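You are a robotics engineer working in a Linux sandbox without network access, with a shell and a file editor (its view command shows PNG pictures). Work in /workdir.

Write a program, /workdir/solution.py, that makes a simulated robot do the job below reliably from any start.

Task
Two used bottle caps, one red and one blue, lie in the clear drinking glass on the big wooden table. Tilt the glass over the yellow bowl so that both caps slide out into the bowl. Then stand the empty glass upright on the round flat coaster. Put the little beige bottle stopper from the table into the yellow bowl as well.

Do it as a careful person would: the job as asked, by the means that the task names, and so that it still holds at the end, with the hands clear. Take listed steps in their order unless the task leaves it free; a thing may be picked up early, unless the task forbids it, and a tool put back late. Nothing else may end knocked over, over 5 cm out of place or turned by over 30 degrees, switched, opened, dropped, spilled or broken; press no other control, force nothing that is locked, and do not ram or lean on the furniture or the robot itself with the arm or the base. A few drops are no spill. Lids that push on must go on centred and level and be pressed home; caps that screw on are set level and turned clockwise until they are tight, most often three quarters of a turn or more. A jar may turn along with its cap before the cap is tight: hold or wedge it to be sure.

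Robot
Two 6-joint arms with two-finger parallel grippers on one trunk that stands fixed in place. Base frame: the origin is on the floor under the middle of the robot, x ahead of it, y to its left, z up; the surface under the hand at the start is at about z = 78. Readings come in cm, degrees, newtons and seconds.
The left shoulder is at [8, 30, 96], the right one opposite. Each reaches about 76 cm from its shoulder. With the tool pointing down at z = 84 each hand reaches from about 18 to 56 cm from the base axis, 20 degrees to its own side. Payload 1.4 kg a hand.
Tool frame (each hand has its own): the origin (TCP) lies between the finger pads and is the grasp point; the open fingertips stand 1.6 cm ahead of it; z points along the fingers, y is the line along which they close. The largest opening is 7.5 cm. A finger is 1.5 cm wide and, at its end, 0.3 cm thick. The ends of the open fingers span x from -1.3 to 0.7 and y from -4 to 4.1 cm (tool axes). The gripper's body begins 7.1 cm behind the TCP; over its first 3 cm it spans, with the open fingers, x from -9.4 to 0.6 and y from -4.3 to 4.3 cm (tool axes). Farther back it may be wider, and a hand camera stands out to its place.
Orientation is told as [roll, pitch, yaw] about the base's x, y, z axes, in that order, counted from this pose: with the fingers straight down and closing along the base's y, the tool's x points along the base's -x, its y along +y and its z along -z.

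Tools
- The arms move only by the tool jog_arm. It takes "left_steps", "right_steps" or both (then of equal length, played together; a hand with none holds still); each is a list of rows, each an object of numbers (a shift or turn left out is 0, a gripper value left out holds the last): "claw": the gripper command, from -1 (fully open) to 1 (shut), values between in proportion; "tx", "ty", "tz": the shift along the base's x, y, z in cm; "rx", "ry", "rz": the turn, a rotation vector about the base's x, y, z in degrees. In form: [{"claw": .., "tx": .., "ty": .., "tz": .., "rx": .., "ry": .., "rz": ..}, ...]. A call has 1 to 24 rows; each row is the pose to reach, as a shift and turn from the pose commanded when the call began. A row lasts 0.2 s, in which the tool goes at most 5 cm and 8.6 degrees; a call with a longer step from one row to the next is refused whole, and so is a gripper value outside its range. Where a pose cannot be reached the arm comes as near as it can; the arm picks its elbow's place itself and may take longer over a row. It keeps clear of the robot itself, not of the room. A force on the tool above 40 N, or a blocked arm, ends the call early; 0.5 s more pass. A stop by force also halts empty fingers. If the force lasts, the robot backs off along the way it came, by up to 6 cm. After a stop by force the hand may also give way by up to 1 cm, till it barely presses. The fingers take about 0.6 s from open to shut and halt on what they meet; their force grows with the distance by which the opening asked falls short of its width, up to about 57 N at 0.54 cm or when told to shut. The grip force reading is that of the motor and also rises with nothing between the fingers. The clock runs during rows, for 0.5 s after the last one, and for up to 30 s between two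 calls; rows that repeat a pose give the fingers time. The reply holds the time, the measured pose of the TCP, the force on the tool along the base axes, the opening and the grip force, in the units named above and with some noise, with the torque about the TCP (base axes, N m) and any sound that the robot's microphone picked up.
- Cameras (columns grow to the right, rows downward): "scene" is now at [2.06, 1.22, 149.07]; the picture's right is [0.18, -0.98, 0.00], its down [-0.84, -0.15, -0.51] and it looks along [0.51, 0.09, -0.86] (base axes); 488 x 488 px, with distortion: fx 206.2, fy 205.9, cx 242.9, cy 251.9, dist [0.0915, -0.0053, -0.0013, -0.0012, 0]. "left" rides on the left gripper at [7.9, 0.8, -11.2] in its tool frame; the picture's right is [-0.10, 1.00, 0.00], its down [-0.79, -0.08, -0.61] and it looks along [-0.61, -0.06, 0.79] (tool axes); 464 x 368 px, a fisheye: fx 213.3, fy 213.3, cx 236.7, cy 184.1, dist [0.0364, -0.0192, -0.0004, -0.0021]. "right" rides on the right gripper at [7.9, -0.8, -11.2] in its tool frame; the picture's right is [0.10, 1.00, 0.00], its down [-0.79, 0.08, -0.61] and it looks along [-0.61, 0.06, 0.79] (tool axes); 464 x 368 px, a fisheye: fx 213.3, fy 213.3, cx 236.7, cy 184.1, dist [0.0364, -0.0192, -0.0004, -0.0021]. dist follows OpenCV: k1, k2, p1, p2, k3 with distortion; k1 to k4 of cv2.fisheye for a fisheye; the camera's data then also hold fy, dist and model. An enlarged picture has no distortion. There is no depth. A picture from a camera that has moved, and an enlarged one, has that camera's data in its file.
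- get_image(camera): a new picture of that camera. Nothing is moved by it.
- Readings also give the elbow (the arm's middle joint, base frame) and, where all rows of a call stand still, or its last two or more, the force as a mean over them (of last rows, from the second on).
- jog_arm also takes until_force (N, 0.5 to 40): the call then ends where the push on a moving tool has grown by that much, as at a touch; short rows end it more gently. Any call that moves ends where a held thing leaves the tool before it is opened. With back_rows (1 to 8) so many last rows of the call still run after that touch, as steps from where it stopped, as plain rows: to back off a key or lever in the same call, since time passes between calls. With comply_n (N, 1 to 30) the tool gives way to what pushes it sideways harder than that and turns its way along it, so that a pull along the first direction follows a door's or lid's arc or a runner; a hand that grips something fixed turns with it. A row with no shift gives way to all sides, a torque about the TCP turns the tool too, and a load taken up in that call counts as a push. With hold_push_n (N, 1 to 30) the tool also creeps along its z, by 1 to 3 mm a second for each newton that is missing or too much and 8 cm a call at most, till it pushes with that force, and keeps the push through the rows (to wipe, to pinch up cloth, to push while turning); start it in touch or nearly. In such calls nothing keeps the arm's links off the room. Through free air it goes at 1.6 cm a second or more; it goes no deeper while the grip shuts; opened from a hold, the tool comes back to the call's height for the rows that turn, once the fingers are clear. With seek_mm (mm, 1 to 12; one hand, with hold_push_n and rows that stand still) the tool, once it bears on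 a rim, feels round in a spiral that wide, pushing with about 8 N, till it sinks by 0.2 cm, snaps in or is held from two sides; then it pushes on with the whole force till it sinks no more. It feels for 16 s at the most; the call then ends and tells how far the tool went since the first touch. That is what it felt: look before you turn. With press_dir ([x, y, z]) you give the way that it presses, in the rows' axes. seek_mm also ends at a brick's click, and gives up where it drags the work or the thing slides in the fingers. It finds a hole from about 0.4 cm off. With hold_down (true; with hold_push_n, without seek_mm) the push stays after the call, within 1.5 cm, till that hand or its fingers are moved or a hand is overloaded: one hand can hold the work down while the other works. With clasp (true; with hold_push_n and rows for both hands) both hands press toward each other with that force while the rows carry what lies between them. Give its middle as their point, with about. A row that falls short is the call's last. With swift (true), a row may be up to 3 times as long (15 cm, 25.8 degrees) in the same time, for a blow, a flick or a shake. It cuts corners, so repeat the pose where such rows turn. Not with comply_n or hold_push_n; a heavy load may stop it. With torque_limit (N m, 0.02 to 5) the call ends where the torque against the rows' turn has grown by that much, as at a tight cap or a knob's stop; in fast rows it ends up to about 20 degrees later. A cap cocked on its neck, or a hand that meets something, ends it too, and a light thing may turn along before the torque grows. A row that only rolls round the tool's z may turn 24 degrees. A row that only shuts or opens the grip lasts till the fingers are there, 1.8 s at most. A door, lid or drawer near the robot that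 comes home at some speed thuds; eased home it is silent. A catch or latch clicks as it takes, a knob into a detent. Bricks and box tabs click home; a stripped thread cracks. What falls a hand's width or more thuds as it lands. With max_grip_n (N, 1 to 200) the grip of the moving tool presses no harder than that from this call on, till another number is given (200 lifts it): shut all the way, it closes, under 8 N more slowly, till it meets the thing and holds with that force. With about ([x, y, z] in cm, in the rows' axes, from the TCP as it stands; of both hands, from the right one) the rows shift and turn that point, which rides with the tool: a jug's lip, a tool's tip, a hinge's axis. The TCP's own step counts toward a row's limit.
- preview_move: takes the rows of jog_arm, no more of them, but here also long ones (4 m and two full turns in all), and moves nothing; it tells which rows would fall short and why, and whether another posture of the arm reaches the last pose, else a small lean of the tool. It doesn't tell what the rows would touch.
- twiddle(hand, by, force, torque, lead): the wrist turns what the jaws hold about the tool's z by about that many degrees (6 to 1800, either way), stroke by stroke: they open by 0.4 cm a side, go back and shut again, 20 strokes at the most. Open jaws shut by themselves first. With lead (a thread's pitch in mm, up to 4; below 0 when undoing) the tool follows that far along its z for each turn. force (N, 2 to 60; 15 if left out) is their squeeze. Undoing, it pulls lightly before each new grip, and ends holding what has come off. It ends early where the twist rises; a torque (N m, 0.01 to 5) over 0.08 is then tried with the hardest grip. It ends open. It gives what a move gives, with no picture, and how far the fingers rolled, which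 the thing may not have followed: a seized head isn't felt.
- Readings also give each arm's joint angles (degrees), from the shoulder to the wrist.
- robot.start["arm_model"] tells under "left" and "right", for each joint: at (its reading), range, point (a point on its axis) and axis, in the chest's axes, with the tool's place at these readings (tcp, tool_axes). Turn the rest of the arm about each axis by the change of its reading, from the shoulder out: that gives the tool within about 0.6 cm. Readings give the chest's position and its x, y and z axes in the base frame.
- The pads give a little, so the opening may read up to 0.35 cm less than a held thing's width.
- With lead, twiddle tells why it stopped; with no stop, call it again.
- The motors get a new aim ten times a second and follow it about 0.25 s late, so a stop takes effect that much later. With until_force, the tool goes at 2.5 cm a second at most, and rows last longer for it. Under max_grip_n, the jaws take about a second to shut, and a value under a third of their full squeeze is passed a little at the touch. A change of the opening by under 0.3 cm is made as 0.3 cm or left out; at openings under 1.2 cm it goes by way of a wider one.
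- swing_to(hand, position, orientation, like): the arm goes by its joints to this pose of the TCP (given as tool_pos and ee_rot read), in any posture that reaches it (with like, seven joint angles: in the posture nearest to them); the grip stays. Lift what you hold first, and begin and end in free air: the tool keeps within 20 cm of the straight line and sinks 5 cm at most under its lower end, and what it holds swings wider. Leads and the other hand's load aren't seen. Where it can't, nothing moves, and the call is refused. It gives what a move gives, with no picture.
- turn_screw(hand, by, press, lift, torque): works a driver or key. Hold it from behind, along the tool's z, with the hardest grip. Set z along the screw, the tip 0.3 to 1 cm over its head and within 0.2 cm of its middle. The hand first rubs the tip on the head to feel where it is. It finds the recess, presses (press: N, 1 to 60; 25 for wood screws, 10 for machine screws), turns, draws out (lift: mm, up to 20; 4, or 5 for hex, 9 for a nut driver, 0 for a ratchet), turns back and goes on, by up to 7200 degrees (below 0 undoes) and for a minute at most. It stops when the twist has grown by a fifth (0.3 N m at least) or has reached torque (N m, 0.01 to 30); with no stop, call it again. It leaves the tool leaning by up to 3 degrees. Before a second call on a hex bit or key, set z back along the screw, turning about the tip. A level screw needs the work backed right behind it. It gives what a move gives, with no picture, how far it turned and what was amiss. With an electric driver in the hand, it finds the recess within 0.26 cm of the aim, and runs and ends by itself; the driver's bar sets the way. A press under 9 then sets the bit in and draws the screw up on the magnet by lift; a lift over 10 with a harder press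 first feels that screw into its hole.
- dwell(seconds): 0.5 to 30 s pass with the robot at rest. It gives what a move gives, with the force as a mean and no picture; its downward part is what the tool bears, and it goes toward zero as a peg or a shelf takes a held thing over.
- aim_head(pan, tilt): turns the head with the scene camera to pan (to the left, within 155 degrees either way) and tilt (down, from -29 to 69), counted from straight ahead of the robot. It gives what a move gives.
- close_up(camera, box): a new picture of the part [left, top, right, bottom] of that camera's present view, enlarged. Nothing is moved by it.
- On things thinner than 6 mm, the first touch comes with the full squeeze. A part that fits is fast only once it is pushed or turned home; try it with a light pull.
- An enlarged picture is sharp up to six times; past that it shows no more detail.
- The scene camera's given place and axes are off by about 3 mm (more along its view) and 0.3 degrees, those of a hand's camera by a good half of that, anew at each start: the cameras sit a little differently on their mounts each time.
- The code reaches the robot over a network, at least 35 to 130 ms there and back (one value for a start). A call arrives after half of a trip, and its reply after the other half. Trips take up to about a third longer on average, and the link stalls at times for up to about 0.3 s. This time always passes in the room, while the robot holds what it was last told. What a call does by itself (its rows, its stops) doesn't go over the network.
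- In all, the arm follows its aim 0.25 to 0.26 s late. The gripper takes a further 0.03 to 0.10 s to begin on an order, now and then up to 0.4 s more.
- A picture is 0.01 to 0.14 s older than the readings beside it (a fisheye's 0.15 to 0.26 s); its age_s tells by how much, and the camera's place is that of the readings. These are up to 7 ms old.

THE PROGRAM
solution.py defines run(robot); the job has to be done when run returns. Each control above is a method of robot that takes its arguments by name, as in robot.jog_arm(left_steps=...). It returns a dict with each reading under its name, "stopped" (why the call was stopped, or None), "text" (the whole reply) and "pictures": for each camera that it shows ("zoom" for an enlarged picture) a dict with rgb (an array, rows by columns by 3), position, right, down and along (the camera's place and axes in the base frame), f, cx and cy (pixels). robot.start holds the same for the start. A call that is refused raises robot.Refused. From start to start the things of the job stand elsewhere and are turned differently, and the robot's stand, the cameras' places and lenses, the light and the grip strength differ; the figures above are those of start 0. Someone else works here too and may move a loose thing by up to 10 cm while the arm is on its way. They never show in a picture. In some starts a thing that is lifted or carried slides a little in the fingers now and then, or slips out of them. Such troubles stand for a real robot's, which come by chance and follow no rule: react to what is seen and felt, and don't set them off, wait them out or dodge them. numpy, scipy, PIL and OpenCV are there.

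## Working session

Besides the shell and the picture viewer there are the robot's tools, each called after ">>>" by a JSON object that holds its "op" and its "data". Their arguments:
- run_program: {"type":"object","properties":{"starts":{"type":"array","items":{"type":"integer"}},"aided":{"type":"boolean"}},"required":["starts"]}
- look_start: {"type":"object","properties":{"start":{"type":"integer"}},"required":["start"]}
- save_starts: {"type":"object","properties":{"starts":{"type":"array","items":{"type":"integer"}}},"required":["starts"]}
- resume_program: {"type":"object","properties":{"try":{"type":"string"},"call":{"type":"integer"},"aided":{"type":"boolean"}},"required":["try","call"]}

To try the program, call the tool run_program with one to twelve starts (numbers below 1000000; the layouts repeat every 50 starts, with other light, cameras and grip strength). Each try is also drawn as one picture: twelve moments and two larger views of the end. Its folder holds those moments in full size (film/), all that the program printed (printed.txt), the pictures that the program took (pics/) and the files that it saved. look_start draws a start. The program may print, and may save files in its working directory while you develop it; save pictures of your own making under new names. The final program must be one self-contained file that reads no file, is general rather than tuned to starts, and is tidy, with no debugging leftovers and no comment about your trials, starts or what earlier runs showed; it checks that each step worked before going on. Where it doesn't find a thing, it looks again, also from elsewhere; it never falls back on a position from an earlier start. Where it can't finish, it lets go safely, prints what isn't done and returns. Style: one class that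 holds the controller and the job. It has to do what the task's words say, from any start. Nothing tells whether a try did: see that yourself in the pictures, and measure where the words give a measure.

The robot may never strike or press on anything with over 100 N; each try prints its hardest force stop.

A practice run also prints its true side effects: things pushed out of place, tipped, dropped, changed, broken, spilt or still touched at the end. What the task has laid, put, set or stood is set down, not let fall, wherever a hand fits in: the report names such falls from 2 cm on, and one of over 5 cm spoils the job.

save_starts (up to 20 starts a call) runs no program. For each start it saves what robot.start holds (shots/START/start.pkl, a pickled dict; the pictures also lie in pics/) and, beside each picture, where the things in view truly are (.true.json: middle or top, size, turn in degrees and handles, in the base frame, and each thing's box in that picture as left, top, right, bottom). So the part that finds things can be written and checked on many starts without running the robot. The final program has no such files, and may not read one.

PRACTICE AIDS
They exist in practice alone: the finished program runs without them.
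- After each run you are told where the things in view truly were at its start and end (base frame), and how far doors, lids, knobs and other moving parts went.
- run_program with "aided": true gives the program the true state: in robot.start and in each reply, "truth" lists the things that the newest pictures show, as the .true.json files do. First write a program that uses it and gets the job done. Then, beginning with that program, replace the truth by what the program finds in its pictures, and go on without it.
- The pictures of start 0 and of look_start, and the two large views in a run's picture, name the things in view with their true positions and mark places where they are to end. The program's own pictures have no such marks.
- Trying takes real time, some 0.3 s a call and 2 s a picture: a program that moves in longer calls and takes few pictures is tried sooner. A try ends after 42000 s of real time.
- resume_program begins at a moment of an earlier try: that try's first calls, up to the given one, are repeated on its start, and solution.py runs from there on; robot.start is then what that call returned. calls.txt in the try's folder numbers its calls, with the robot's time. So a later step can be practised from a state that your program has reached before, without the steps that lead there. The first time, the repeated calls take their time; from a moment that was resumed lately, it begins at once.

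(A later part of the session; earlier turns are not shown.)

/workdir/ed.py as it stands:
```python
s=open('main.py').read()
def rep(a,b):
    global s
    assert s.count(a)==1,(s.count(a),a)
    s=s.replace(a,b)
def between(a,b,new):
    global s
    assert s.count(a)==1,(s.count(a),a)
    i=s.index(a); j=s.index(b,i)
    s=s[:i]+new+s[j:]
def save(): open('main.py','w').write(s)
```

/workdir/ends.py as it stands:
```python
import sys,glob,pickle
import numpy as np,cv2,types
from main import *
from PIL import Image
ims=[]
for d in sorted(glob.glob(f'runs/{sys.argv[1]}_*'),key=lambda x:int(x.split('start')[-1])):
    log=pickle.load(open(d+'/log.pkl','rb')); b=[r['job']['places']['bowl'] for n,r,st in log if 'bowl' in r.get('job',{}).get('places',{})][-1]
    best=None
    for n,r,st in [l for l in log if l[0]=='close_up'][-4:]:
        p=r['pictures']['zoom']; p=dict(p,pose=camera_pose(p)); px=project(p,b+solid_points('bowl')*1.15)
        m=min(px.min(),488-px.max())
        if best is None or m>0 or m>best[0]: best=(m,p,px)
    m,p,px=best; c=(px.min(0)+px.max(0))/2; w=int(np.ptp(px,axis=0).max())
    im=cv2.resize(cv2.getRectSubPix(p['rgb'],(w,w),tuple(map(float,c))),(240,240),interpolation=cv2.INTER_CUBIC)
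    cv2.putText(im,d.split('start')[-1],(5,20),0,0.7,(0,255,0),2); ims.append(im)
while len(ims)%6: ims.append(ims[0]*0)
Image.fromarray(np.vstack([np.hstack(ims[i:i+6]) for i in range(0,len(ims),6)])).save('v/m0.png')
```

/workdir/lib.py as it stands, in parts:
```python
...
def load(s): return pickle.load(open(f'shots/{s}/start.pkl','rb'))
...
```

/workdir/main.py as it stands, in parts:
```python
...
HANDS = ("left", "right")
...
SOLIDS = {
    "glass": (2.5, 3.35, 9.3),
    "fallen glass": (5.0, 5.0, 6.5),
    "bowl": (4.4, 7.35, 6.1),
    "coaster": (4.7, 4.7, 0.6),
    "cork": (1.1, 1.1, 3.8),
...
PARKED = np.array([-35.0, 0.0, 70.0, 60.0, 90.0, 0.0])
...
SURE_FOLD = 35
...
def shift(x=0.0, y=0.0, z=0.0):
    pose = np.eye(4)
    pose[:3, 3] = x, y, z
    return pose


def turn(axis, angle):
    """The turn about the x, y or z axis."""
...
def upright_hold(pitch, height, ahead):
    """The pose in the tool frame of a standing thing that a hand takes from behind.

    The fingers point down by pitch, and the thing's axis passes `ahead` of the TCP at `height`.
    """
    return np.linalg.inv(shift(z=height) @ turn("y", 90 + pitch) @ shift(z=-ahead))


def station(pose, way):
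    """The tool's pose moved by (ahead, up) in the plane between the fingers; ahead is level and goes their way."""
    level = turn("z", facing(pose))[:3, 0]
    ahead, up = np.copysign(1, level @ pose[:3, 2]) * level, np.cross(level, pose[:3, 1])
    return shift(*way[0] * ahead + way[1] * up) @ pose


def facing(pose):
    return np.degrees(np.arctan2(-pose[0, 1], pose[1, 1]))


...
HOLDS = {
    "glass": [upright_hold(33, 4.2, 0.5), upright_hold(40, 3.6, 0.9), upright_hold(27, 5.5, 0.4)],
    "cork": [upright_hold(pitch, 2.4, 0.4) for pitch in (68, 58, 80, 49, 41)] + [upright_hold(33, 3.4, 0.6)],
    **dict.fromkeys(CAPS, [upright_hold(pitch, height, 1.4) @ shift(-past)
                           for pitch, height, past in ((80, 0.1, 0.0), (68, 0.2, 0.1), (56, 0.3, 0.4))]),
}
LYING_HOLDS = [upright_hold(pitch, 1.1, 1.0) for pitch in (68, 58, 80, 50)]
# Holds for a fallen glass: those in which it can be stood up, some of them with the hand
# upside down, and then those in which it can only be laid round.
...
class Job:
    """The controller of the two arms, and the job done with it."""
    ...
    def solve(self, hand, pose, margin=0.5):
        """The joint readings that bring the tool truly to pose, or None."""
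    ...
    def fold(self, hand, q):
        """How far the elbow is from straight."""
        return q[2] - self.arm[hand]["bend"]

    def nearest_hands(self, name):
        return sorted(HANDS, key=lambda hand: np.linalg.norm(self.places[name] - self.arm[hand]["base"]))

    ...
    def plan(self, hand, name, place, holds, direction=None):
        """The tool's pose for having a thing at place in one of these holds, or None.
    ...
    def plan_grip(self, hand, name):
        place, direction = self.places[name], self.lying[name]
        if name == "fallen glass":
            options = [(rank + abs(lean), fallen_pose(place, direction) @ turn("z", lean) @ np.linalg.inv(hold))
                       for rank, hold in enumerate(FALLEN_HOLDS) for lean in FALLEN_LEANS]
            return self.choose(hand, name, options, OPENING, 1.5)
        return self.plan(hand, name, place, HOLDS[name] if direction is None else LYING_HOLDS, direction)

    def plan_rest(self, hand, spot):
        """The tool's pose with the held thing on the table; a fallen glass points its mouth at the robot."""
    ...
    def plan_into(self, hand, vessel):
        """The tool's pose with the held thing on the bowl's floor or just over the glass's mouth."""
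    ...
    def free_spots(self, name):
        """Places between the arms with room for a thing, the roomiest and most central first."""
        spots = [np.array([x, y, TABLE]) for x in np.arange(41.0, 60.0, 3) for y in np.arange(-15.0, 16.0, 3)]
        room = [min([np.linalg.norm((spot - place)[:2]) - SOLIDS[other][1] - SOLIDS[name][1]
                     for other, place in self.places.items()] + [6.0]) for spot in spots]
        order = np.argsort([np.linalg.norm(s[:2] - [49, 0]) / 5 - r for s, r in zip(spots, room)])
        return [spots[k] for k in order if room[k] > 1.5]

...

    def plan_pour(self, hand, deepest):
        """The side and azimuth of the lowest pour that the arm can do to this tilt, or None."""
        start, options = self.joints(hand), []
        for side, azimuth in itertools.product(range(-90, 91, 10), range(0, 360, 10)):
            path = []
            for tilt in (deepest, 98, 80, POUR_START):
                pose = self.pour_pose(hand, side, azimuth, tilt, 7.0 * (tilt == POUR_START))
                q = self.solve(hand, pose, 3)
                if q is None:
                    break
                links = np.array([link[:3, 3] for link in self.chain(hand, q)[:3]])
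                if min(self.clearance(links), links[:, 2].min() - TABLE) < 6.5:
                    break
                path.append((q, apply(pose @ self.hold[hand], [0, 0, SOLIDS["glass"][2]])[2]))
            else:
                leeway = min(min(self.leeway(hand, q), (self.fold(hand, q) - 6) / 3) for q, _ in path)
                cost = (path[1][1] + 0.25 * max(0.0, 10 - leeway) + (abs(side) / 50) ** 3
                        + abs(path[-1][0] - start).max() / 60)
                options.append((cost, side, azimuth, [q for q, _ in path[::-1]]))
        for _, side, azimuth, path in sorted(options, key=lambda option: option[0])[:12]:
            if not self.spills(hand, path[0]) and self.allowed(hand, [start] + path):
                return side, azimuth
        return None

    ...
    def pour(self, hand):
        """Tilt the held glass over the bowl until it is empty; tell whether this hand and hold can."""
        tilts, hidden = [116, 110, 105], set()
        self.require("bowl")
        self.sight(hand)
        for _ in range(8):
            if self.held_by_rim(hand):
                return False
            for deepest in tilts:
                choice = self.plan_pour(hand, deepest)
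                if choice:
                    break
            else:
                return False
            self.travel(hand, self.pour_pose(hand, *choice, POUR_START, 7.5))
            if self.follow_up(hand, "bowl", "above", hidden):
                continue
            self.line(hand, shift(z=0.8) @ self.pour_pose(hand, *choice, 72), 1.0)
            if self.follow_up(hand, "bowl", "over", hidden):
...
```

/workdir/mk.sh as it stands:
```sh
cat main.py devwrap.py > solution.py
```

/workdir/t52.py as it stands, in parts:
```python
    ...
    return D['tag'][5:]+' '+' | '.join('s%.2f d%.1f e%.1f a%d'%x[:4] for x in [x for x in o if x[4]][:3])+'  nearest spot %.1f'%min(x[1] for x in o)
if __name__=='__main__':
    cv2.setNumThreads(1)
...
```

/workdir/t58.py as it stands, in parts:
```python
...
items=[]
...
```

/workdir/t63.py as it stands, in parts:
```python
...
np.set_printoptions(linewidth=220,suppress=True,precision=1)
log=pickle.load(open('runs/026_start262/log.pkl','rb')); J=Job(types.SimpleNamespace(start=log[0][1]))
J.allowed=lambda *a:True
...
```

```bash
cd /workdir; python - <<'E'
exec(open('ed.py').read())
rep('''LYING_HOLDS = [upright_hold(pitch, 1.1, 1.0) for pitch in (68, 58, 80, 50)]
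''','''LYING_HOLDS = [upright_hold(pitch, 1.1, 1.0) for pitch in (68, 58, 80, 50)] + [upright_hold(40, 1.5, 1.0)]
''')
rep('itertools.product(range(-90, 91, 10), range(0, 360, 10))','itertools.product(range(-widest, widest + 1, 10), range(0, 360, 10))')
rep('''    def plan_pour(self, hand, deepest):
        """The side and azimuth of the lowest pour that the arm can do to this tilt, or None."""''','''    def plan_pour(self, hand, deepest, widest):
        """The side (up to widest) and azimuth of the lowest pour that the arm can do to this tilt, or None."""''')
rep('''            for deepest in tilts:
                choice = self.plan_pour(hand, deepest)
''','''            sides = (70, 90) if hand == self.nearest_hands("bowl")[0] else (70,)
            for widest, deepest in itertools.product(sides, tilts):
                choice = self.plan_pour(hand, deepest, widest)
''')
save()
E
cat > t65.py <<'E'
import pickle,types,sys
from main import *
from multiprocessing import Pool
np.set_printoptions(linewidth=220,suppress=True,precision=1)
start=pickle.load(open('runs/026_start262/log.pkl','rb'))[0][1]
def rad(p): return min(np.hypot(p[0]-6,p[1]-s) for s in (30,-30))
def one(seed):
    R=np.random.default_rng(seed)
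    while True:
        g=np.array([R.choice([46,51,56,61,66]),R.choice([-5,0,5]),78.])
        P={'glass':g,'bowl':g+[R.uniform(-9,17),R.uniform(12,35),0],'coaster':g+[R.uniform(-9,14),R.uniform(-34,-10),0],'cork':g+[R.uniform(-11,5),R.uniform(-5,22),0]}
        if max(map(rad,P.values()))<69.5 and all(np.linalg.norm(P[a]-P[b])>SOLIDS[a][1]+SOLIDS[b][1]+1.8 for a,b in itertools.combinations(P,2)): break
    J=Job(types.SimpleNamespace(start=start)); J.allowed=lambda *a:True
    J.places=dict(P); J.lying=dict.fromkeys(P); Q={h:PARKED for h in HANDS}; J.joints=lambda h:Q[h]; notes=[]
    def take(name,goal):
        for h in J.nearest_hands(goal):
            p=J.plan_grip(h,name)
            if p is not None:
                J.hold[h]=np.linalg.inv(p)@shift(*J.places.pop(name))@turn('z',facing(p)); J.held[h]=name; J.width[h]=5.8 if name=='glass' else 2.1
                Q[h]=J.solve(h,station(p,(-2,9)))
                if Q[h] is None: Q[h]=J.solve(h,p)
                return h
        raise RuntimeError('no grip '+name)
    def aside(h):
        name,other=J.held[h],HANDS[1-HANDS.index(h)]
        for shared,spot in itertools.product((True,False),J.free_spots(name)):
            if shared and J.plan(other,name,spot,HOLDS[name][:1]) is None: continue
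            if J.plan_rest(h,spot) is not None: J.places[name]=spot; J.held[h]=None; notes.append('aside '+name); return
        raise RuntimeError('no spot '+name)
    try:
        for k in range(3):
            h=take('glass','bowl'); sides=(70,90) if h==J.nearest_hands('bowl')[0] else (70,)
            c=next(((w,d) for w,d in itertools.product(sides,(116,110,105)) if J.plan_pour(h,d,w)),None)
            if c: break
            aside(h)
        else: raise RuntimeError('no pour')
        if c!=(70,116): notes.append(f'pour{c}')
        for k in range(3):
            p=J.plan(h,'glass',P['coaster']+[0,0,.6],[J.hold[h]])
            if p is not None and (J.fold(h,J.solve(h,p))>=SURE_FOLD or h==J.nearest_hands('coaster')[0]):
                if J.fold(h,J.solve(h,p))<30: notes.append('stretched coaster')
                break
            aside(h); h=take('glass','coaster')
        else: raise RuntimeError('no coaster')
        J.held[h]=None; J.places['glass']=P['coaster']+[0,0,.6]
        for k in range(3):
            h=take('cork','bowl')
            if J.plan_into(h,'bowl') is not None: break
            aside(h)
        else: raise RuntimeError('no into')
    except RuntimeError as e: return seed,str(e),P,notes
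    return seed,None,P,notes
if __name__=='__main__':
    with Pool(4) as p: res=p.map(one,range(int(sys.argv[1])))
    print(collections.Counter(r[1] for r in res),collections.Counter(n for r in res for n in r[3]))
    for s,e,P,n in res:
        if e: print(s,e,*[f'{k}{v[:2]} r{rad(v):.0f}' for k,v in P.items()],n)
E
nproc; time OMP_NUM_THREADS=1 python t65.py 400
```

```text
2
Counter({None: 399, 'no grip cork': 1}) Counter({'aside glass': 275, 'pour(70, 110)': 19, 'pour(70, 105)': 1})
156 no grip cork glass[66. -5.] r65 bowl[57.1  9.2] r55 coaster[ 58.7 -32.9] r53 cork[67.1 15.2] r63 ['aside glass']
real	1m6.409s
user	2m6.583s
sys	0m0.167s
```

```bash
cd /workdir; cp main.py main_v11.py; sh mk.sh; python -c "import solution"; awk 'length>120' main.py
```

```text
(no output)
```

>>> {"op": "run_program", "data": {"starts": [81,131,181,231,281,331,381,431,88,138,89,139], "aided": true}}

```text
start 81: the program ran to its end; ended at 203 s after 133 calls; force stops 0; side effects: none; picture: runs/028_start81/film.png
truly, at the start (base frame, cm): ribbed glass middle [66.0, -5.0, 82.7], turned 90.0 degrees; enamel bowl middle [58.3, 22.1, 81.1], turned 144.0 degrees; cork coaster middle [60.7, -16.7, 78.3], turned -107.0 degrees; cork middle [68.5, 2.6, 79.9], turned 166.0 degrees
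truly, at the end (base frame, cm): ribbed glass middle [61.6, -16.2, 83.3], turned 76.0 degrees; enamel bowl middle [58.3, 22.1, 81.1], turned 144.0 degrees; used crown cap middle [60.2, 23.6, 78.7], turned 94.0 degrees; used crown cap middle [56.1, 20.4, 78.7], turned 138.0 degrees; cork coaster middle [60.7, -16.7, 78.3], turned -107.0 degrees; cork middle [59.6, 21.0, 79.5], turned -95.0 degrees
Done: the caps and the cork are in the bowl, and the glass stands on the coaster.

start 131: the program ran to its end; ended at 191 s after 133 calls; force stops 0; side effects: none; picture: runs/028_start131/film.png
truly, at the start (base frame, cm): ribbed glass middle [66.0, -5.0, 82.7], turned 90.0 degrees; enamel bowl middle [58.3, 22.1, 81.1], turned 144.0 degrees; cork coaster middle [60.7, -16.7, 78.3], turned -107.0 degrees; cork middle [68.5, 2.6, 79.9], turned 166.0 degrees
truly, at the end (base frame, cm): ribbed glass middle [61.7, -16.5, 83.3], turned 69.0 degrees; enamel bowl middle [58.3, 22.1, 81.1], turned 144.0 degrees; used crown cap middle [56.9, 20.2, 78.7], turned -109.0 degrees; used crown cap middle [60.1, 20.3, 78.7], turned 21.0 degrees; cork coaster middle [60.7, -16.7, 78.3], turned -107.0 degrees; cork middle [60.2, 22.8, 79.5], turned 96.0 degrees
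Done: the caps and the cork are in the bowl, and the glass stands on the coaster.

start 181: the program ran to its end; ended at 233 s after 152 calls; force stops 0; side effects: none; picture: runs/028_start181/film.png
truly, at the start (base frame, cm): ribbed glass middle [66.0, -5.0, 82.7], turned 90.0 degrees; enamel bowl middle [58.3, 22.1, 81.1], turned 144.0 degrees; cork coaster middle [60.7, -16.7, 78.3], turned -107.0 degrees; cork middle [68.5, 2.6, 79.9], turned 166.0 degrees
truly, at the end (base frame, cm): ribbed glass middle [61.6, -16.4, 83.3], turned 65.0 degrees; enamel bowl middle [58.3, 22.1, 81.1], turned 144.0 degrees; used crown cap middle [56.1, 21.1, 78.7], turned 169.0 degrees; used crown cap middle [59.7, 20.2, 78.7], turned -165.0 degrees; cork coaster middle [60.7, -16.7, 78.3], turned -107.0 degrees; cork middle [59.2, 24.7, 79.5], turned 70.0 degrees
Mishap: the right hand missed the glass
Done: the caps and the cork are in the bowl, and the glass stands on the coaster.

start 231: the program ran to its end; ended at 227 s after 153 calls; force stops 0; side effects: none; picture: runs/028_start231/film.png
truly, at the start (base frame, cm): ribbed glass middle [66.0, -5.0, 82.7], turned 90.0 degrees; enamel bowl middle [58.3, 22.1, 81.1], turned 144.0 degrees; cork coaster middle [60.7, -16.7, 78.3], turned -107.0 degrees; cork middle [68.5, 2.6, 79.9], turned 166.0 degrees
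truly, at the end (base frame, cm): ribbed glass middle [61.3, -16.4, 83.3], turned 57.0 degrees; enamel bowl middle [58.3, 22.1, 81.1], turned 144.0 degrees; used crown cap middle [58.9, 20.2, 78.7], turned -32.0 degrees; used crown cap middle [55.9, 21.0, 78.7], turned 109.0 degrees; cork coaster middle [60.7, -16.7, 78.3], turned -107.0 degrees; cork middle [59.6, 22.5, 79.5], turned 92.0 degrees
Mishap: the right arm was held up: stopped in row 1 (right hand): the held thing left the tool; the commanded pose is now the measured one
Done: the caps and the cork are in the bowl, and the glass stands on the coaster.

start 281: the program ran to its end; ended at 209 s after 139 calls; force stops 0; side effects: none; picture: runs/028_start281/film.png
truly, at the start (base frame, cm): ribbed glass middle [66.0, -5.0, 82.7], turned 90.0 degrees; enamel bowl middle [58.3, 22.1, 81.1], turned 144.0 degrees; cork coaster middle [60.7, -16.7, 78.3], turned -107.0 degrees; cork middle [68.5, 2.6, 79.9], turned 166.0 degrees
truly, at the end (base frame, cm): ribbed glass middle [61.1, -16.5, 83.3], turned 60.0 degrees; enamel bowl middle [58.3, 22.1, 81.1], turned 144.0 degrees; used crown cap middle [55.6, 22.1, 78.7], turned 105.0 degrees; used crown cap middle [57.2, 19.8, 78.7], turned -109.0 degrees; cork coaster middle [60.7, -16.7, 78.3], turned -107.0 degrees; cork middle [60.0, 22.0, 79.5], turned -88.0 degrees
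Done: the caps and the cork are in the bowl, and the glass stands on the coaster.

start 331: the program ran to its end; ended at 205 s after 136 calls; force stops 0; side effects: none; picture: runs/028_start331/film.png
truly, at the start (base frame, cm): ribbed glass middle [66.0, -5.0, 82.7], turned 90.0 degrees; enamel bowl middle [58.3, 22.1, 81.1], turned 144.0 degrees; cork coaster middle [60.7, -16.7, 78.3], turned -107.0 degrees; cork middle [68.5, 2.6, 79.9], turned 166.0 degrees
truly, at the end (base frame, cm): ribbed glass middle [61.3, -16.7, 83.3], turned 71.0 degrees; enamel bowl middle [58.3, 22.1, 81.1], turned 144.0 degrees; used crown cap middle [58.5, 24.6, 78.7], turned 176.0 degrees; used crown cap middle [55.7, 22.9, 78.7], turned -144.0 degrees; cork coaster middle [60.7, -16.7, 78.3], turned -107.0 degrees; cork middle [59.5, 21.7, 79.5], turned 62.0 degrees
Done: the caps and the cork are in the bowl, and the glass stands on the coaster.

start 381: the program ran to its end; ended at 193 s after 133 calls; force stops 0; side effects: none; picture: runs/028_start381/film.png
truly, at the start (base frame, cm): ribbed glass middle [66.0, -5.0, 82.7], turned 90.0 degrees; enamel bowl middle [58.3, 22.1, 81.1], turned 144.0 degrees; cork coaster middle [60.7, -16.7, 78.3], turned -107.0 degrees; cork middle [68.5, 2.6, 79.9], turned 166.0 degrees
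truly, at the end (base frame, cm): ribbed glass middle [61.1, -16.7, 83.3], turned 65.0 degrees; enamel bowl middle [58.3, 22.1, 81.1], turned 144.0 degrees; used crown cap middle [57.0, 19.8, 78.7], turned -85.0 degrees; used crown cap middle [58.6, 23.0, 78.7], turned -27.0 degrees; cork coaster middle [60.7, -16.7, 78.3], turned -107.0 degrees; cork middle [60.3, 21.0, 79.7], turned -70.0 degrees
Done: the caps and the cork are in the bowl, and the glass stands on the coaster.

start 431: the program ran to its end; ended at 193 s after 128 calls; force stops 0; side effects: none; picture: runs/028_start431/film.png
truly, at the start (base frame, cm): ribbed glass middle [66.0, -5.0, 82.7], turned 90.0 degrees; enamel bowl middle [58.3, 22.1, 81.1], turned 144.0 degrees; cork coaster middle [60.7, -16.7, 78.3], turned -107.0 degrees; cork middle [68.5, 2.6, 79.9], turned 166.0 degrees
truly, at the end (base frame, cm): ribbed glass middle [61.4, -16.5, 83.3], turned 59.0 degrees; enamel bowl middle [58.3, 22.1, 81.1], turned 144.0 degrees; used crown cap middle [57.0, 22.2, 78.7], turned 2.0 degrees; used crown cap middle [59.1, 23.9, 78.7], turned 15.0 degrees; cork coaster middle [60.7, -16.7, 78.3], turned -107.0 degrees; cork middle [60.2, 21.6, 79.8], turned -52.0 degrees
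Done: the caps and the cork are in the bowl, and the glass stands on the coaster.

start 88: the program ran to its end; ended at 191 s after 132 calls; force stops 0; side effects: none; picture: runs/028_start88/film.png
truly, at the start (base frame, cm): ribbed glass middle [56.0, -5.0, 82.7], turned 90.0 degrees; enamel bowl middle [71.0, 11.1, 81.1], turned -109.0 degrees; cork coaster middle [52.8, -26.1, 78.3], turned -75.0 degrees; cork middle [46.6, -7.2, 79.9], turned 159.0 degrees
truly, at the end (base frame, cm): ribbed glass middle [53.3, -26.1, 83.3], turned 121.0 degrees; enamel bowl middle [71.0, 11.1, 81.1], turned -109.0 degrees; used crown cap middle [71.7, 9.0, 78.7], turned -162.0 degrees; cork coaster middle [52.8, -26.1, 78.3], turned -75.0 degrees; cork middle [71.7, 12.5, 79.5], turned 179.0 degrees
Done: the caps and the cork are in the bowl, and the glass stands on the coaster.

start 138: the program ran to its end; ended at 209 s after 140 calls; force stops 0; side effects: none; picture: runs/028_start138/film.png
truly, at the start (base frame, cm): ribbed glass middle [56.0, -5.0, 82.7], turned 90.0 degrees; enamel bowl middle [71.0, 11.1, 81.1], turned -109.0 degrees; cork coaster middle [52.8, -26.1, 78.3], turned -75.0 degrees; cork middle [46.6, -7.2, 79.9], turned 159.0 degrees
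truly, at the end (base frame, cm): ribbed glass middle [53.4, -26.2, 83.3], turned 131.0 degrees; enamel bowl middle [71.0, 11.1, 81.1], turned -109.0 degrees; used crown cap middle [71.4, 8.8, 79.2], turned 65.0 degrees; cork coaster middle [52.8, -26.1, 78.3], turned -75.0 degrees; cork middle [70.3, 13.4, 79.5], turned -99.0 degrees
Done: the caps and the cork are in the bowl, and the glass stands on the coaster.

start 89: the program ran to its end; ended at 207 s after 137 calls; force stops 0; side effects: none; picture: runs/028_start89/film.png
truly, at the start (base frame, cm): ribbed glass middle [51.0, -5.0, 82.7], turned 90.0 degrees; enamel bowl middle [58.0, 24.8, 81.1], turned -45.0 degrees; cork coaster middle [61.3, -15.8, 78.3], turned -20.0 degrees; cork middle [50.8, 1.3, 79.9], turned -4.0 degrees
truly, at the end (base frame, cm): ribbed glass middle [61.9, -15.9, 83.3], turned 116.0 degrees; enamel bowl middle [58.0, 24.8, 81.1], turned -45.0 degrees; used crown cap middle [55.7, 26.3, 79.4], turned -131.0 degrees; used crown cap middle [56.7, 25.7, 78.7], turned -87.0 degrees; cork coaster middle [61.3, -15.8, 78.3], turned -20.0 degrees; cork middle [59.7, 24.1, 79.5], turned 59.0 degrees
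Done: the caps and the cork are in the bowl, and the glass stands on the coaster.

start 139: the program ran to its end; ended at 197 s after 132 calls; force stops 0; side effects: none; picture: runs/028_start139/film.png
truly, at the start (base frame, cm): ribbed glass middle [51.0, -5.0, 82.7], turned 90.0 degrees; enamel bowl middle [58.0, 24.8, 81.1], turned -45.0 degrees; cork coaster middle [61.3, -15.8, 78.3], turned -20.0 degrees; cork middle [50.8, 1.3, 79.9], turned -4.0 degrees
truly, at the end (base frame, cm): ribbed glass middle [62.0, -15.9, 83.3], turned 98.0 degrees; enamel bowl middle [58.0, 24.8, 81.1], turned -45.0 degrees; used crown cap middle [58.1, 22.5, 78.7], turned 119.0 degrees; used crown cap middle [59.3, 27.2, 78.7], turned 68.0 degrees; cork coaster middle [61.3, -15.8, 78.3], turned -20.0 degrees; cork middle [58.0, 24.9, 80.3], turned 21.0 degrees
Done: the caps and the cork are in the bowl, and the glass stands on the coaster.
```

```bash
cd /workdir; python ends.py 028; for s in 181 231; do echo == $s; awk '$1>=50 && $1<=112' runs/028_start$s/trace.txt | cut -c1-200; done
```

```text
== 181
50    truth ribbed glass [49.6, -0.8, 82.7] 2
50    touch_down left P[49.75, 0.18, 82.56] 2.50 -> None [0.32, -0.12, -0.07, -0.54, -0.92, -0.01]
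50 >> let_go left glass 7.37
53 >> free_hands
53 >> survey
58    survey -> None {glass:[50.35, -0.42, 78.0],bowl:[58.91, 22.63, 78.0],coaster:[61.44, -16.38, 78.0],cork:[69.3, 3.08, 78.0]}{'bowl': {'blue cap', 'red cap'}, 'glass': set()}{}
58    glass_on_coaster -> False 
58 >> take glass coaster
58 >> approach right glass glass fn (above,before,close) 7.50
61    sight right -> pic True [-0.35, 0.44, 1.37, 2.96, -1.31, 0.43] gap 7.5
62    look right glass -> ([50.35, -0.44, 78.0],None) 
64    sight right -> pic False [-0.35, 0.44, 1.37, 2.96, -1.31, 0.43] gap 7.5
65    look right glass -> ([50.34, -0.43, 78.0],None) 
67    sight right -> pic True [2.31, 1.01, 1.35, 0.53, 8.59, -4.77] gap 7.5
68    look right glass -> ([50.38, -0.42, 78.0],None) 
72    sight right -> pic False [2.31, 1.01, 1.35, 0.53, 8.59, -4.77] gap 7.5
72    align right P[50.03, -0.65, 82.47] 0.25 -> None [0.01, -0.01, 0.05, -0.11, -0.08, 0.07]
73    truth ribbed glass [49.6, 0.5, 82.7] 2
73 >> let_go right glass 7.50
76 >> free_hands
76 >> survey
81    survey -> None {glass:[50.25, 0.78, 78.0],bowl:[58.92, 22.62, 78.0],coaster:[61.45, -16.39, 78.0],cork:[69.29, 3.07, 78.0]}{'bowl': {'blue cap', 'red cap'}, 'glass': set()}{}
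81    glass_on_coaster -> False 
81 >> take glass coaster
81 >> approach right glass glass fn (above,before,close) 7.50
84    sight right -> pic True [-0.34, -0.01, 1.53, 3.77, -0.59, 0.99] gap 7.5
85    look right glass -> ([50.24, 0.76, 78.0],None) 
87    sight right -> pic True [0.13, 0.69, 1.83, 2.66, 2.25, 0.36] gap 7.5
88    look right glass -> ([50.24, 0.76, 78.0],None) 
90    sight right -> pic False [0.13, 0.69, 1.83, 2.66, 2.25, 0.36] gap 7.5
91    look right glass -> ([50.24, 0.76, 78.0],None) 
94    sight right -> pic False [0.13, 0.69, 1.83, 2.66, 2.25, 0.36] gap 7.5
94    align right P[49.9, 0.52, 82.47] 0.25 -> None [-0.09, -0.07, -0.13, -0.18, 0.22, -0.12]
96    truth ribbed glass [49.6, 0.5, 91.2] 0
96 >> put right coaster fn
96 >> approach right glass coaster fn (above,over)
97    truth ribbed glass [52.5, -19.0, 93.4] 1
98    glass_slide pic P[52.69, -18.76, 88.09] -> 0.75 
98    sight right -> pic True [-0.24, 0.49, 1.2, 2.6, -2.22, 0.72] gap 5.76
98    look right coaster -> ([61.54, -16.33, 78.0],None) 
99    truth ribbed glass [61.8, -16.7, 86.2] 4
100    glass_slide pic P[61.6, -16.53, 80.86] -> 0.88 
100    sight right -> pic True [-0.12, 0.48, 1.07, 2.6, -2.17, 0.52] gap 5.76
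100    look right coaster -> ([61.46, -16.36, 78.0],None) 
101    truth ribbed glass [61.7, -16.9, 90.8] 5
102    truth ribbed glass [53.2, -18.8, 93.1] 4
103    glass_slide pic P[52.93, -18.57, 88.74] -> 0.00 
103    sight right -> pic True [-0.12, 0.31, 1.12, 2.66, -2.21, 0.37] gap 5.76
103    look right coaster -> ([61.52, -16.32, 78.0],None) 
104    truth ribbed glass [61.7, -16.5, 85.3] 4
105    glass_slide pic P[61.42, -16.32, 80.89] -> -0.25 
105    sight right -> pic True [-0.1, 0.31, 1.06, 2.64, -2.07, 0.33] gap 5.76
105    look right coaster -> ([61.5, -16.36, 78.0],None) 
105    align right P[61.01, -16.47, 84.57] 0.30 -> None [-0.04, 0.06, -0.2, -0.45, 0.63, -0.04]
107    truth ribbed glass [61.7, -16.4, 84.8] 4
108    truth ribbed glass [61.6, -16.4, 84.4] 4
110    truth ribbed glass [61.6, -16.5, 83.7] 4
== 231
50    touch_down left P[49.62, 0.26, 82.41] 2.50 -> None [0.15, -0.25, -0.02, -0.54, -0.85, -0.0]
50 >> let_go left glass 7.34
51    truth ribbed glass [49.8, -0.6, 82.7] 0
53 >> free_hands
53 >> survey
58    survey -> None {glass:[50.33, -0.06, 78.0],bowl:[59.27, 23.02, 78.0],coaster:[61.3, -16.17, 78.0],cork:[69.45, 3.29, 78.0]}{'bowl': {'red cap', 'blue cap'}, 'glass': set()}{}
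58    glass_on_coaster -> False 
58 >> take glass coaster
58 >> approach right glass glass fn (above,before,close) 7.50
61    sight right -> pic True [-0.14, 0.82, 0.98, 2.85, -1.34, 0.09] gap 7.5
62    look right glass -> ([50.34, -0.05, 78.0],None) 
64    sight right -> pic True [0.2, 1.05, 1.56, 2.83, 1.53, -0.14] gap 7.5
65    look right glass -> ([50.33, -0.06, 78.0],None) 
67    sight right -> pic True [1.17, 0.91, 2.34, 2.22, 11.93, -0.63] gap 7.5
68    look right glass -> ([50.33, -0.06, 78.0],None) 
71    sight right -> pic False [1.17, 0.91, 2.34, 2.22, 11.93, -0.63] gap 7.5
71    align right P[49.98, -0.3, 82.47] 0.25 -> None [-0.06, 0.01, 0.01, -0.11, 0.06, -0.15]
72 !! jog_arm stopped in row 1 (right hand): the held thing left the tool; the commanded pose is now the measured one []
72    truth ribbed glass [51.6, 1.2, 82.7] 0
72 >> free_hands
74 >> survey
79    survey -> None {glass:[52.3, 1.92, 78.0],bowl:[59.27, 23.02, 78.0],coaster:[61.3, -16.18, 78.0],cork:[69.44, 3.3, 78.0]}{'bowl': {'red cap', 'blue cap'}, 'glass': set()}{}
79    glass_on_coaster -> False 
79 >> take glass coaster
79 >> approach right glass glass fn (above,before,close) 7.50
82    sight right -> pic True [-0.28, 0.75, 1.18, 2.85, -1.06, 0.31] gap 7.5
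83    look right glass -> ([52.29, 1.92, 78.0],None) 
85    sight right -> pic True [0.2, 0.99, 1.34, 2.85, 1.19, 0.17] gap 7.5
86    look right glass -> ([52.29, 1.92, 78.0],None) 
88    sight right -> pic True [0.36, 0.7, 1.25, 3.33, 1.63, 0.68] gap 7.5
89    look right glass -> ([52.32, 1.93, 78.0],None) 
92    sight right -> pic False [0.36, 0.7, 1.25, 3.33, 1.63, 0.68] gap 7.5
92    align right P[51.98, 1.69, 82.47] 0.25 -> None [-0.15, 0.0, -0.16, -0.13, 0.26, 0.19]
93    truth ribbed glass [51.6, 1.6, 82.7] 1
94    truth ribbed glass [51.5, 1.8, 91.2] 1
94 >> put right coaster fn
94 >> approach right glass coaster fn (above,over)
95    truth ribbed glass [52.0, -18.7, 93.2] 1
96    glass_slide pic P[52.53, -18.37, 88.2] -> 0.50 
96    sight right -> pic True [-0.05, 0.78, 0.93, 2.6, -2.16, 0.21] gap 6.06
96    look right coaster -> ([61.37, -16.11, 78.0],None) 
97    truth ribbed glass [61.1, -16.6, 85.8] 3
98    glass_slide pic P[61.41, -16.24, 80.78] -> 0.25 
98    sight right -> pic True [0.08, 0.74, 0.83, 2.46, -2.08, 0.03] gap 6.06
98    look right coaster -> ([61.33, -16.14, 78.0],None) 
99    truth ribbed glass [61.0, -16.5, 86.2] 3
99    align right P[60.89, -16.24, 85.48] 0.30 -> None [-0.08, 0.09, 0.08, 0.06, -0.16, 0.45]
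102    truth ribbed glass [61.0, -16.6, 85.6] 2
104    truth ribbed glass [60.9, -16.6, 85.0] 3
106    truth ribbed glass [61.0, -16.6, 84.5] 3
108    truth ribbed glass [60.9, -16.6, 83.7] 3
111    truth ribbed glass [61.3, -16.5, 83.3] 2
112    touch_down right P[60.89, -16.25, 82.98] 2.50 -> None [0.42, 0.04, -0.4, 0.23, -1.45, -0.23]
112 >> let_go right glass 7.50
```

View /workdir/v/m0.png

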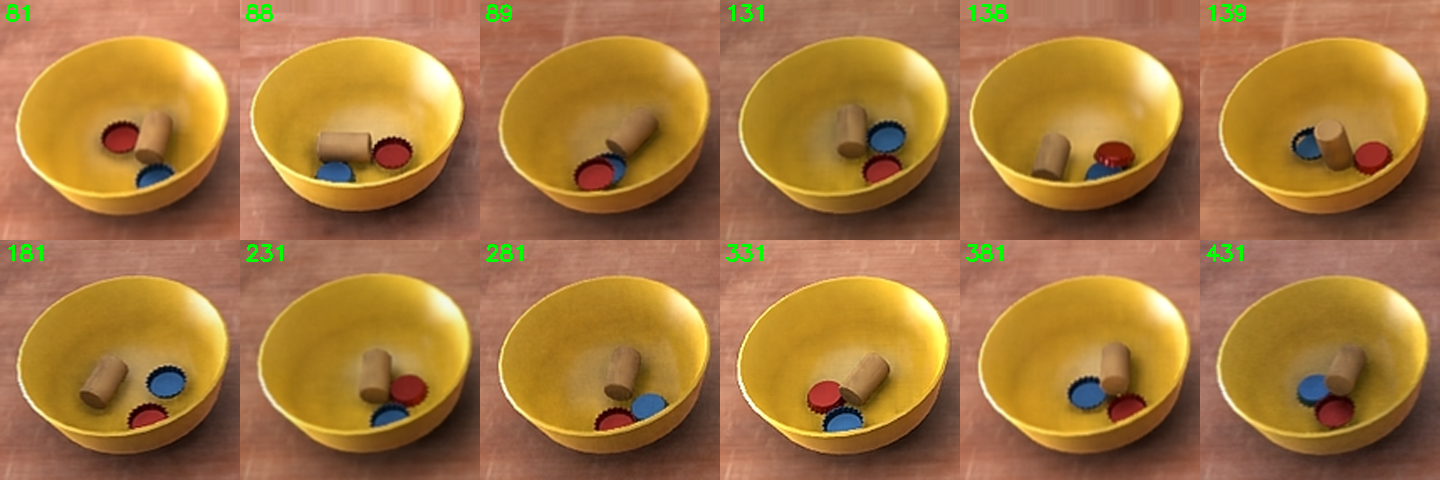

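```bash
cd /workdir; ls runs/028_start231/pics | tr '\n' ' '; python - <<'E'
from PIL import Image
import glob
d='runs/028_start231/pics/'
fs=[d+f for f in ('057_zoom.png','061_right.png','064_right.png','067_right.png','071_right.png','088_right.png')]
ims=[Image.open(f).convert('RGB').resize((464,368)) for f in fs]
W=Image.new('RGB',(464*3,368*2))
for i,m in enumerate(ims): W.paste(m,(464*(i%3),368*(i//3)))
W.save('v/m1.png')
E
```

```text
000_left.json 000_left.png 000_right.json 000_right.png 000_scene.json 000_scene.png 005_scene.json 005_scene.png 006_zoom.json 006_zoom.png 007_zoom.json 007_zoom.png 008_zoom.json 008_zoom.png 012_left.json 012_left.png 013_zoom.json 013_zoom.png 015_left.json 015_left.png 016_zoom.json 016_zoom.png 019_left.json 019_left.png 020_zoom.json 020_zoom.png 025_left.json 025_left.png 028_left.json 028_left.png 032_left.json 032_left.png 035_left.json 035_left.png 044_left.json 044_left.png 047_left.json 047_left.png 049_left.json 049_left.png 069_zoom.json 069_zoom.png 070_zoom.json 070_zoom.png 071_zoom.json 071_zoom.png 075_right.json 075_right.png 076_zoom.json 076_zoom.png 078_right.json 078_right.png 079_zoom.json 079_zoom.png 082_right.json 082_right.png 083_zoom.json 083_zoom.png 086_right.json 086_right.png 094_zoom.json 094_zoom.png 095_zoom.json 095_zoom.png 096_zoom.json 096_zoom.png 100_right.json 100_right.png 101_zoom.json 101_zoom.png 103_right.json 103_right.png 104_zoom.json 104_zoom.png 106_right.json 106_right.png 107_zoom.json 107_zoom.png 111_right.json 111_right.png 116_right.json 116_right.png 118_right.json 118_right.png 140_zoom.json 140_zoom.png 141_zoom.json 141_zoom.png 142_zoom.json 142_zoom.png 146_left.json 146_left.png 148_left.json 148_left.png 150_left.json 150_left.png 156_left.json 156_left.png 160_left.json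 160_left.png 163_left.json 163_left.png 178_zoom.json 178_zoom.png 179_zoom.json 179_zoom.png 180_zoom.json 180_zoom.png Traceback (most recent call last):
  File "<stdin>", line 5, in <module>
    fp = builtins.open(filename, "rb")
FileNotFoundError: [Errno 2] No such file or directory: 'runs/028_start231/pics/057_zoom.png'
```

View /workdir/v/m1.png

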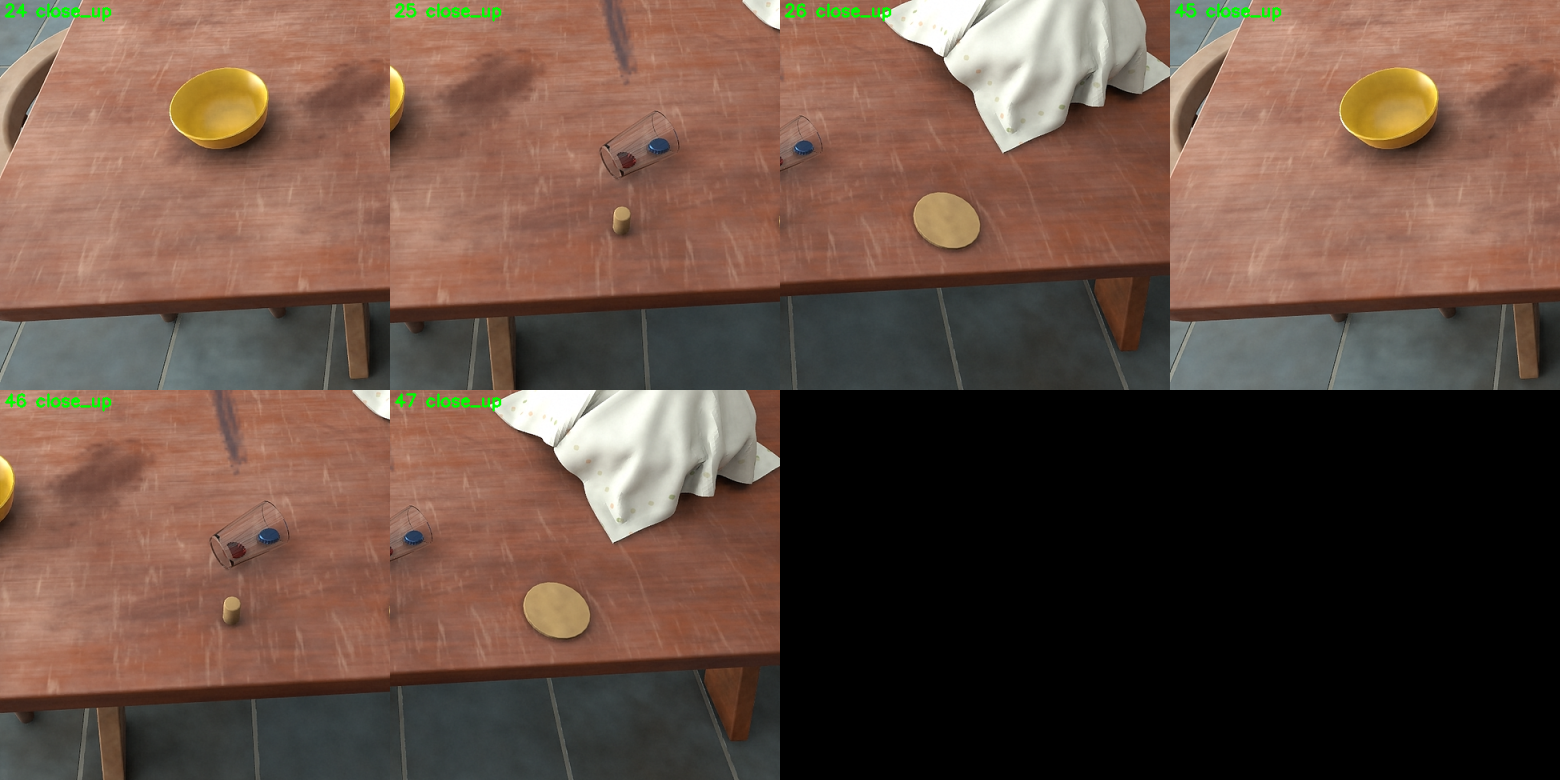

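```bash
cd /workdir; python - <<'E'
from PIL import Image
import glob
d='runs/028_start231/pics/'
fs=[d+f for f in ('070_zoom.png','075_right.png','078_right.png','082_right.png','086_right.png','106_right.png')]
ims=[Image.open(f).convert('RGB').resize((464,368)) for f in fs]
W=Image.new('RGB',(464*3,368*2))
for i,m in enumerate(ims): W.paste(m,(464*(i%3),368*(i//3)))
W.save('v/m1.png')
E
```

```text
(no output)
```

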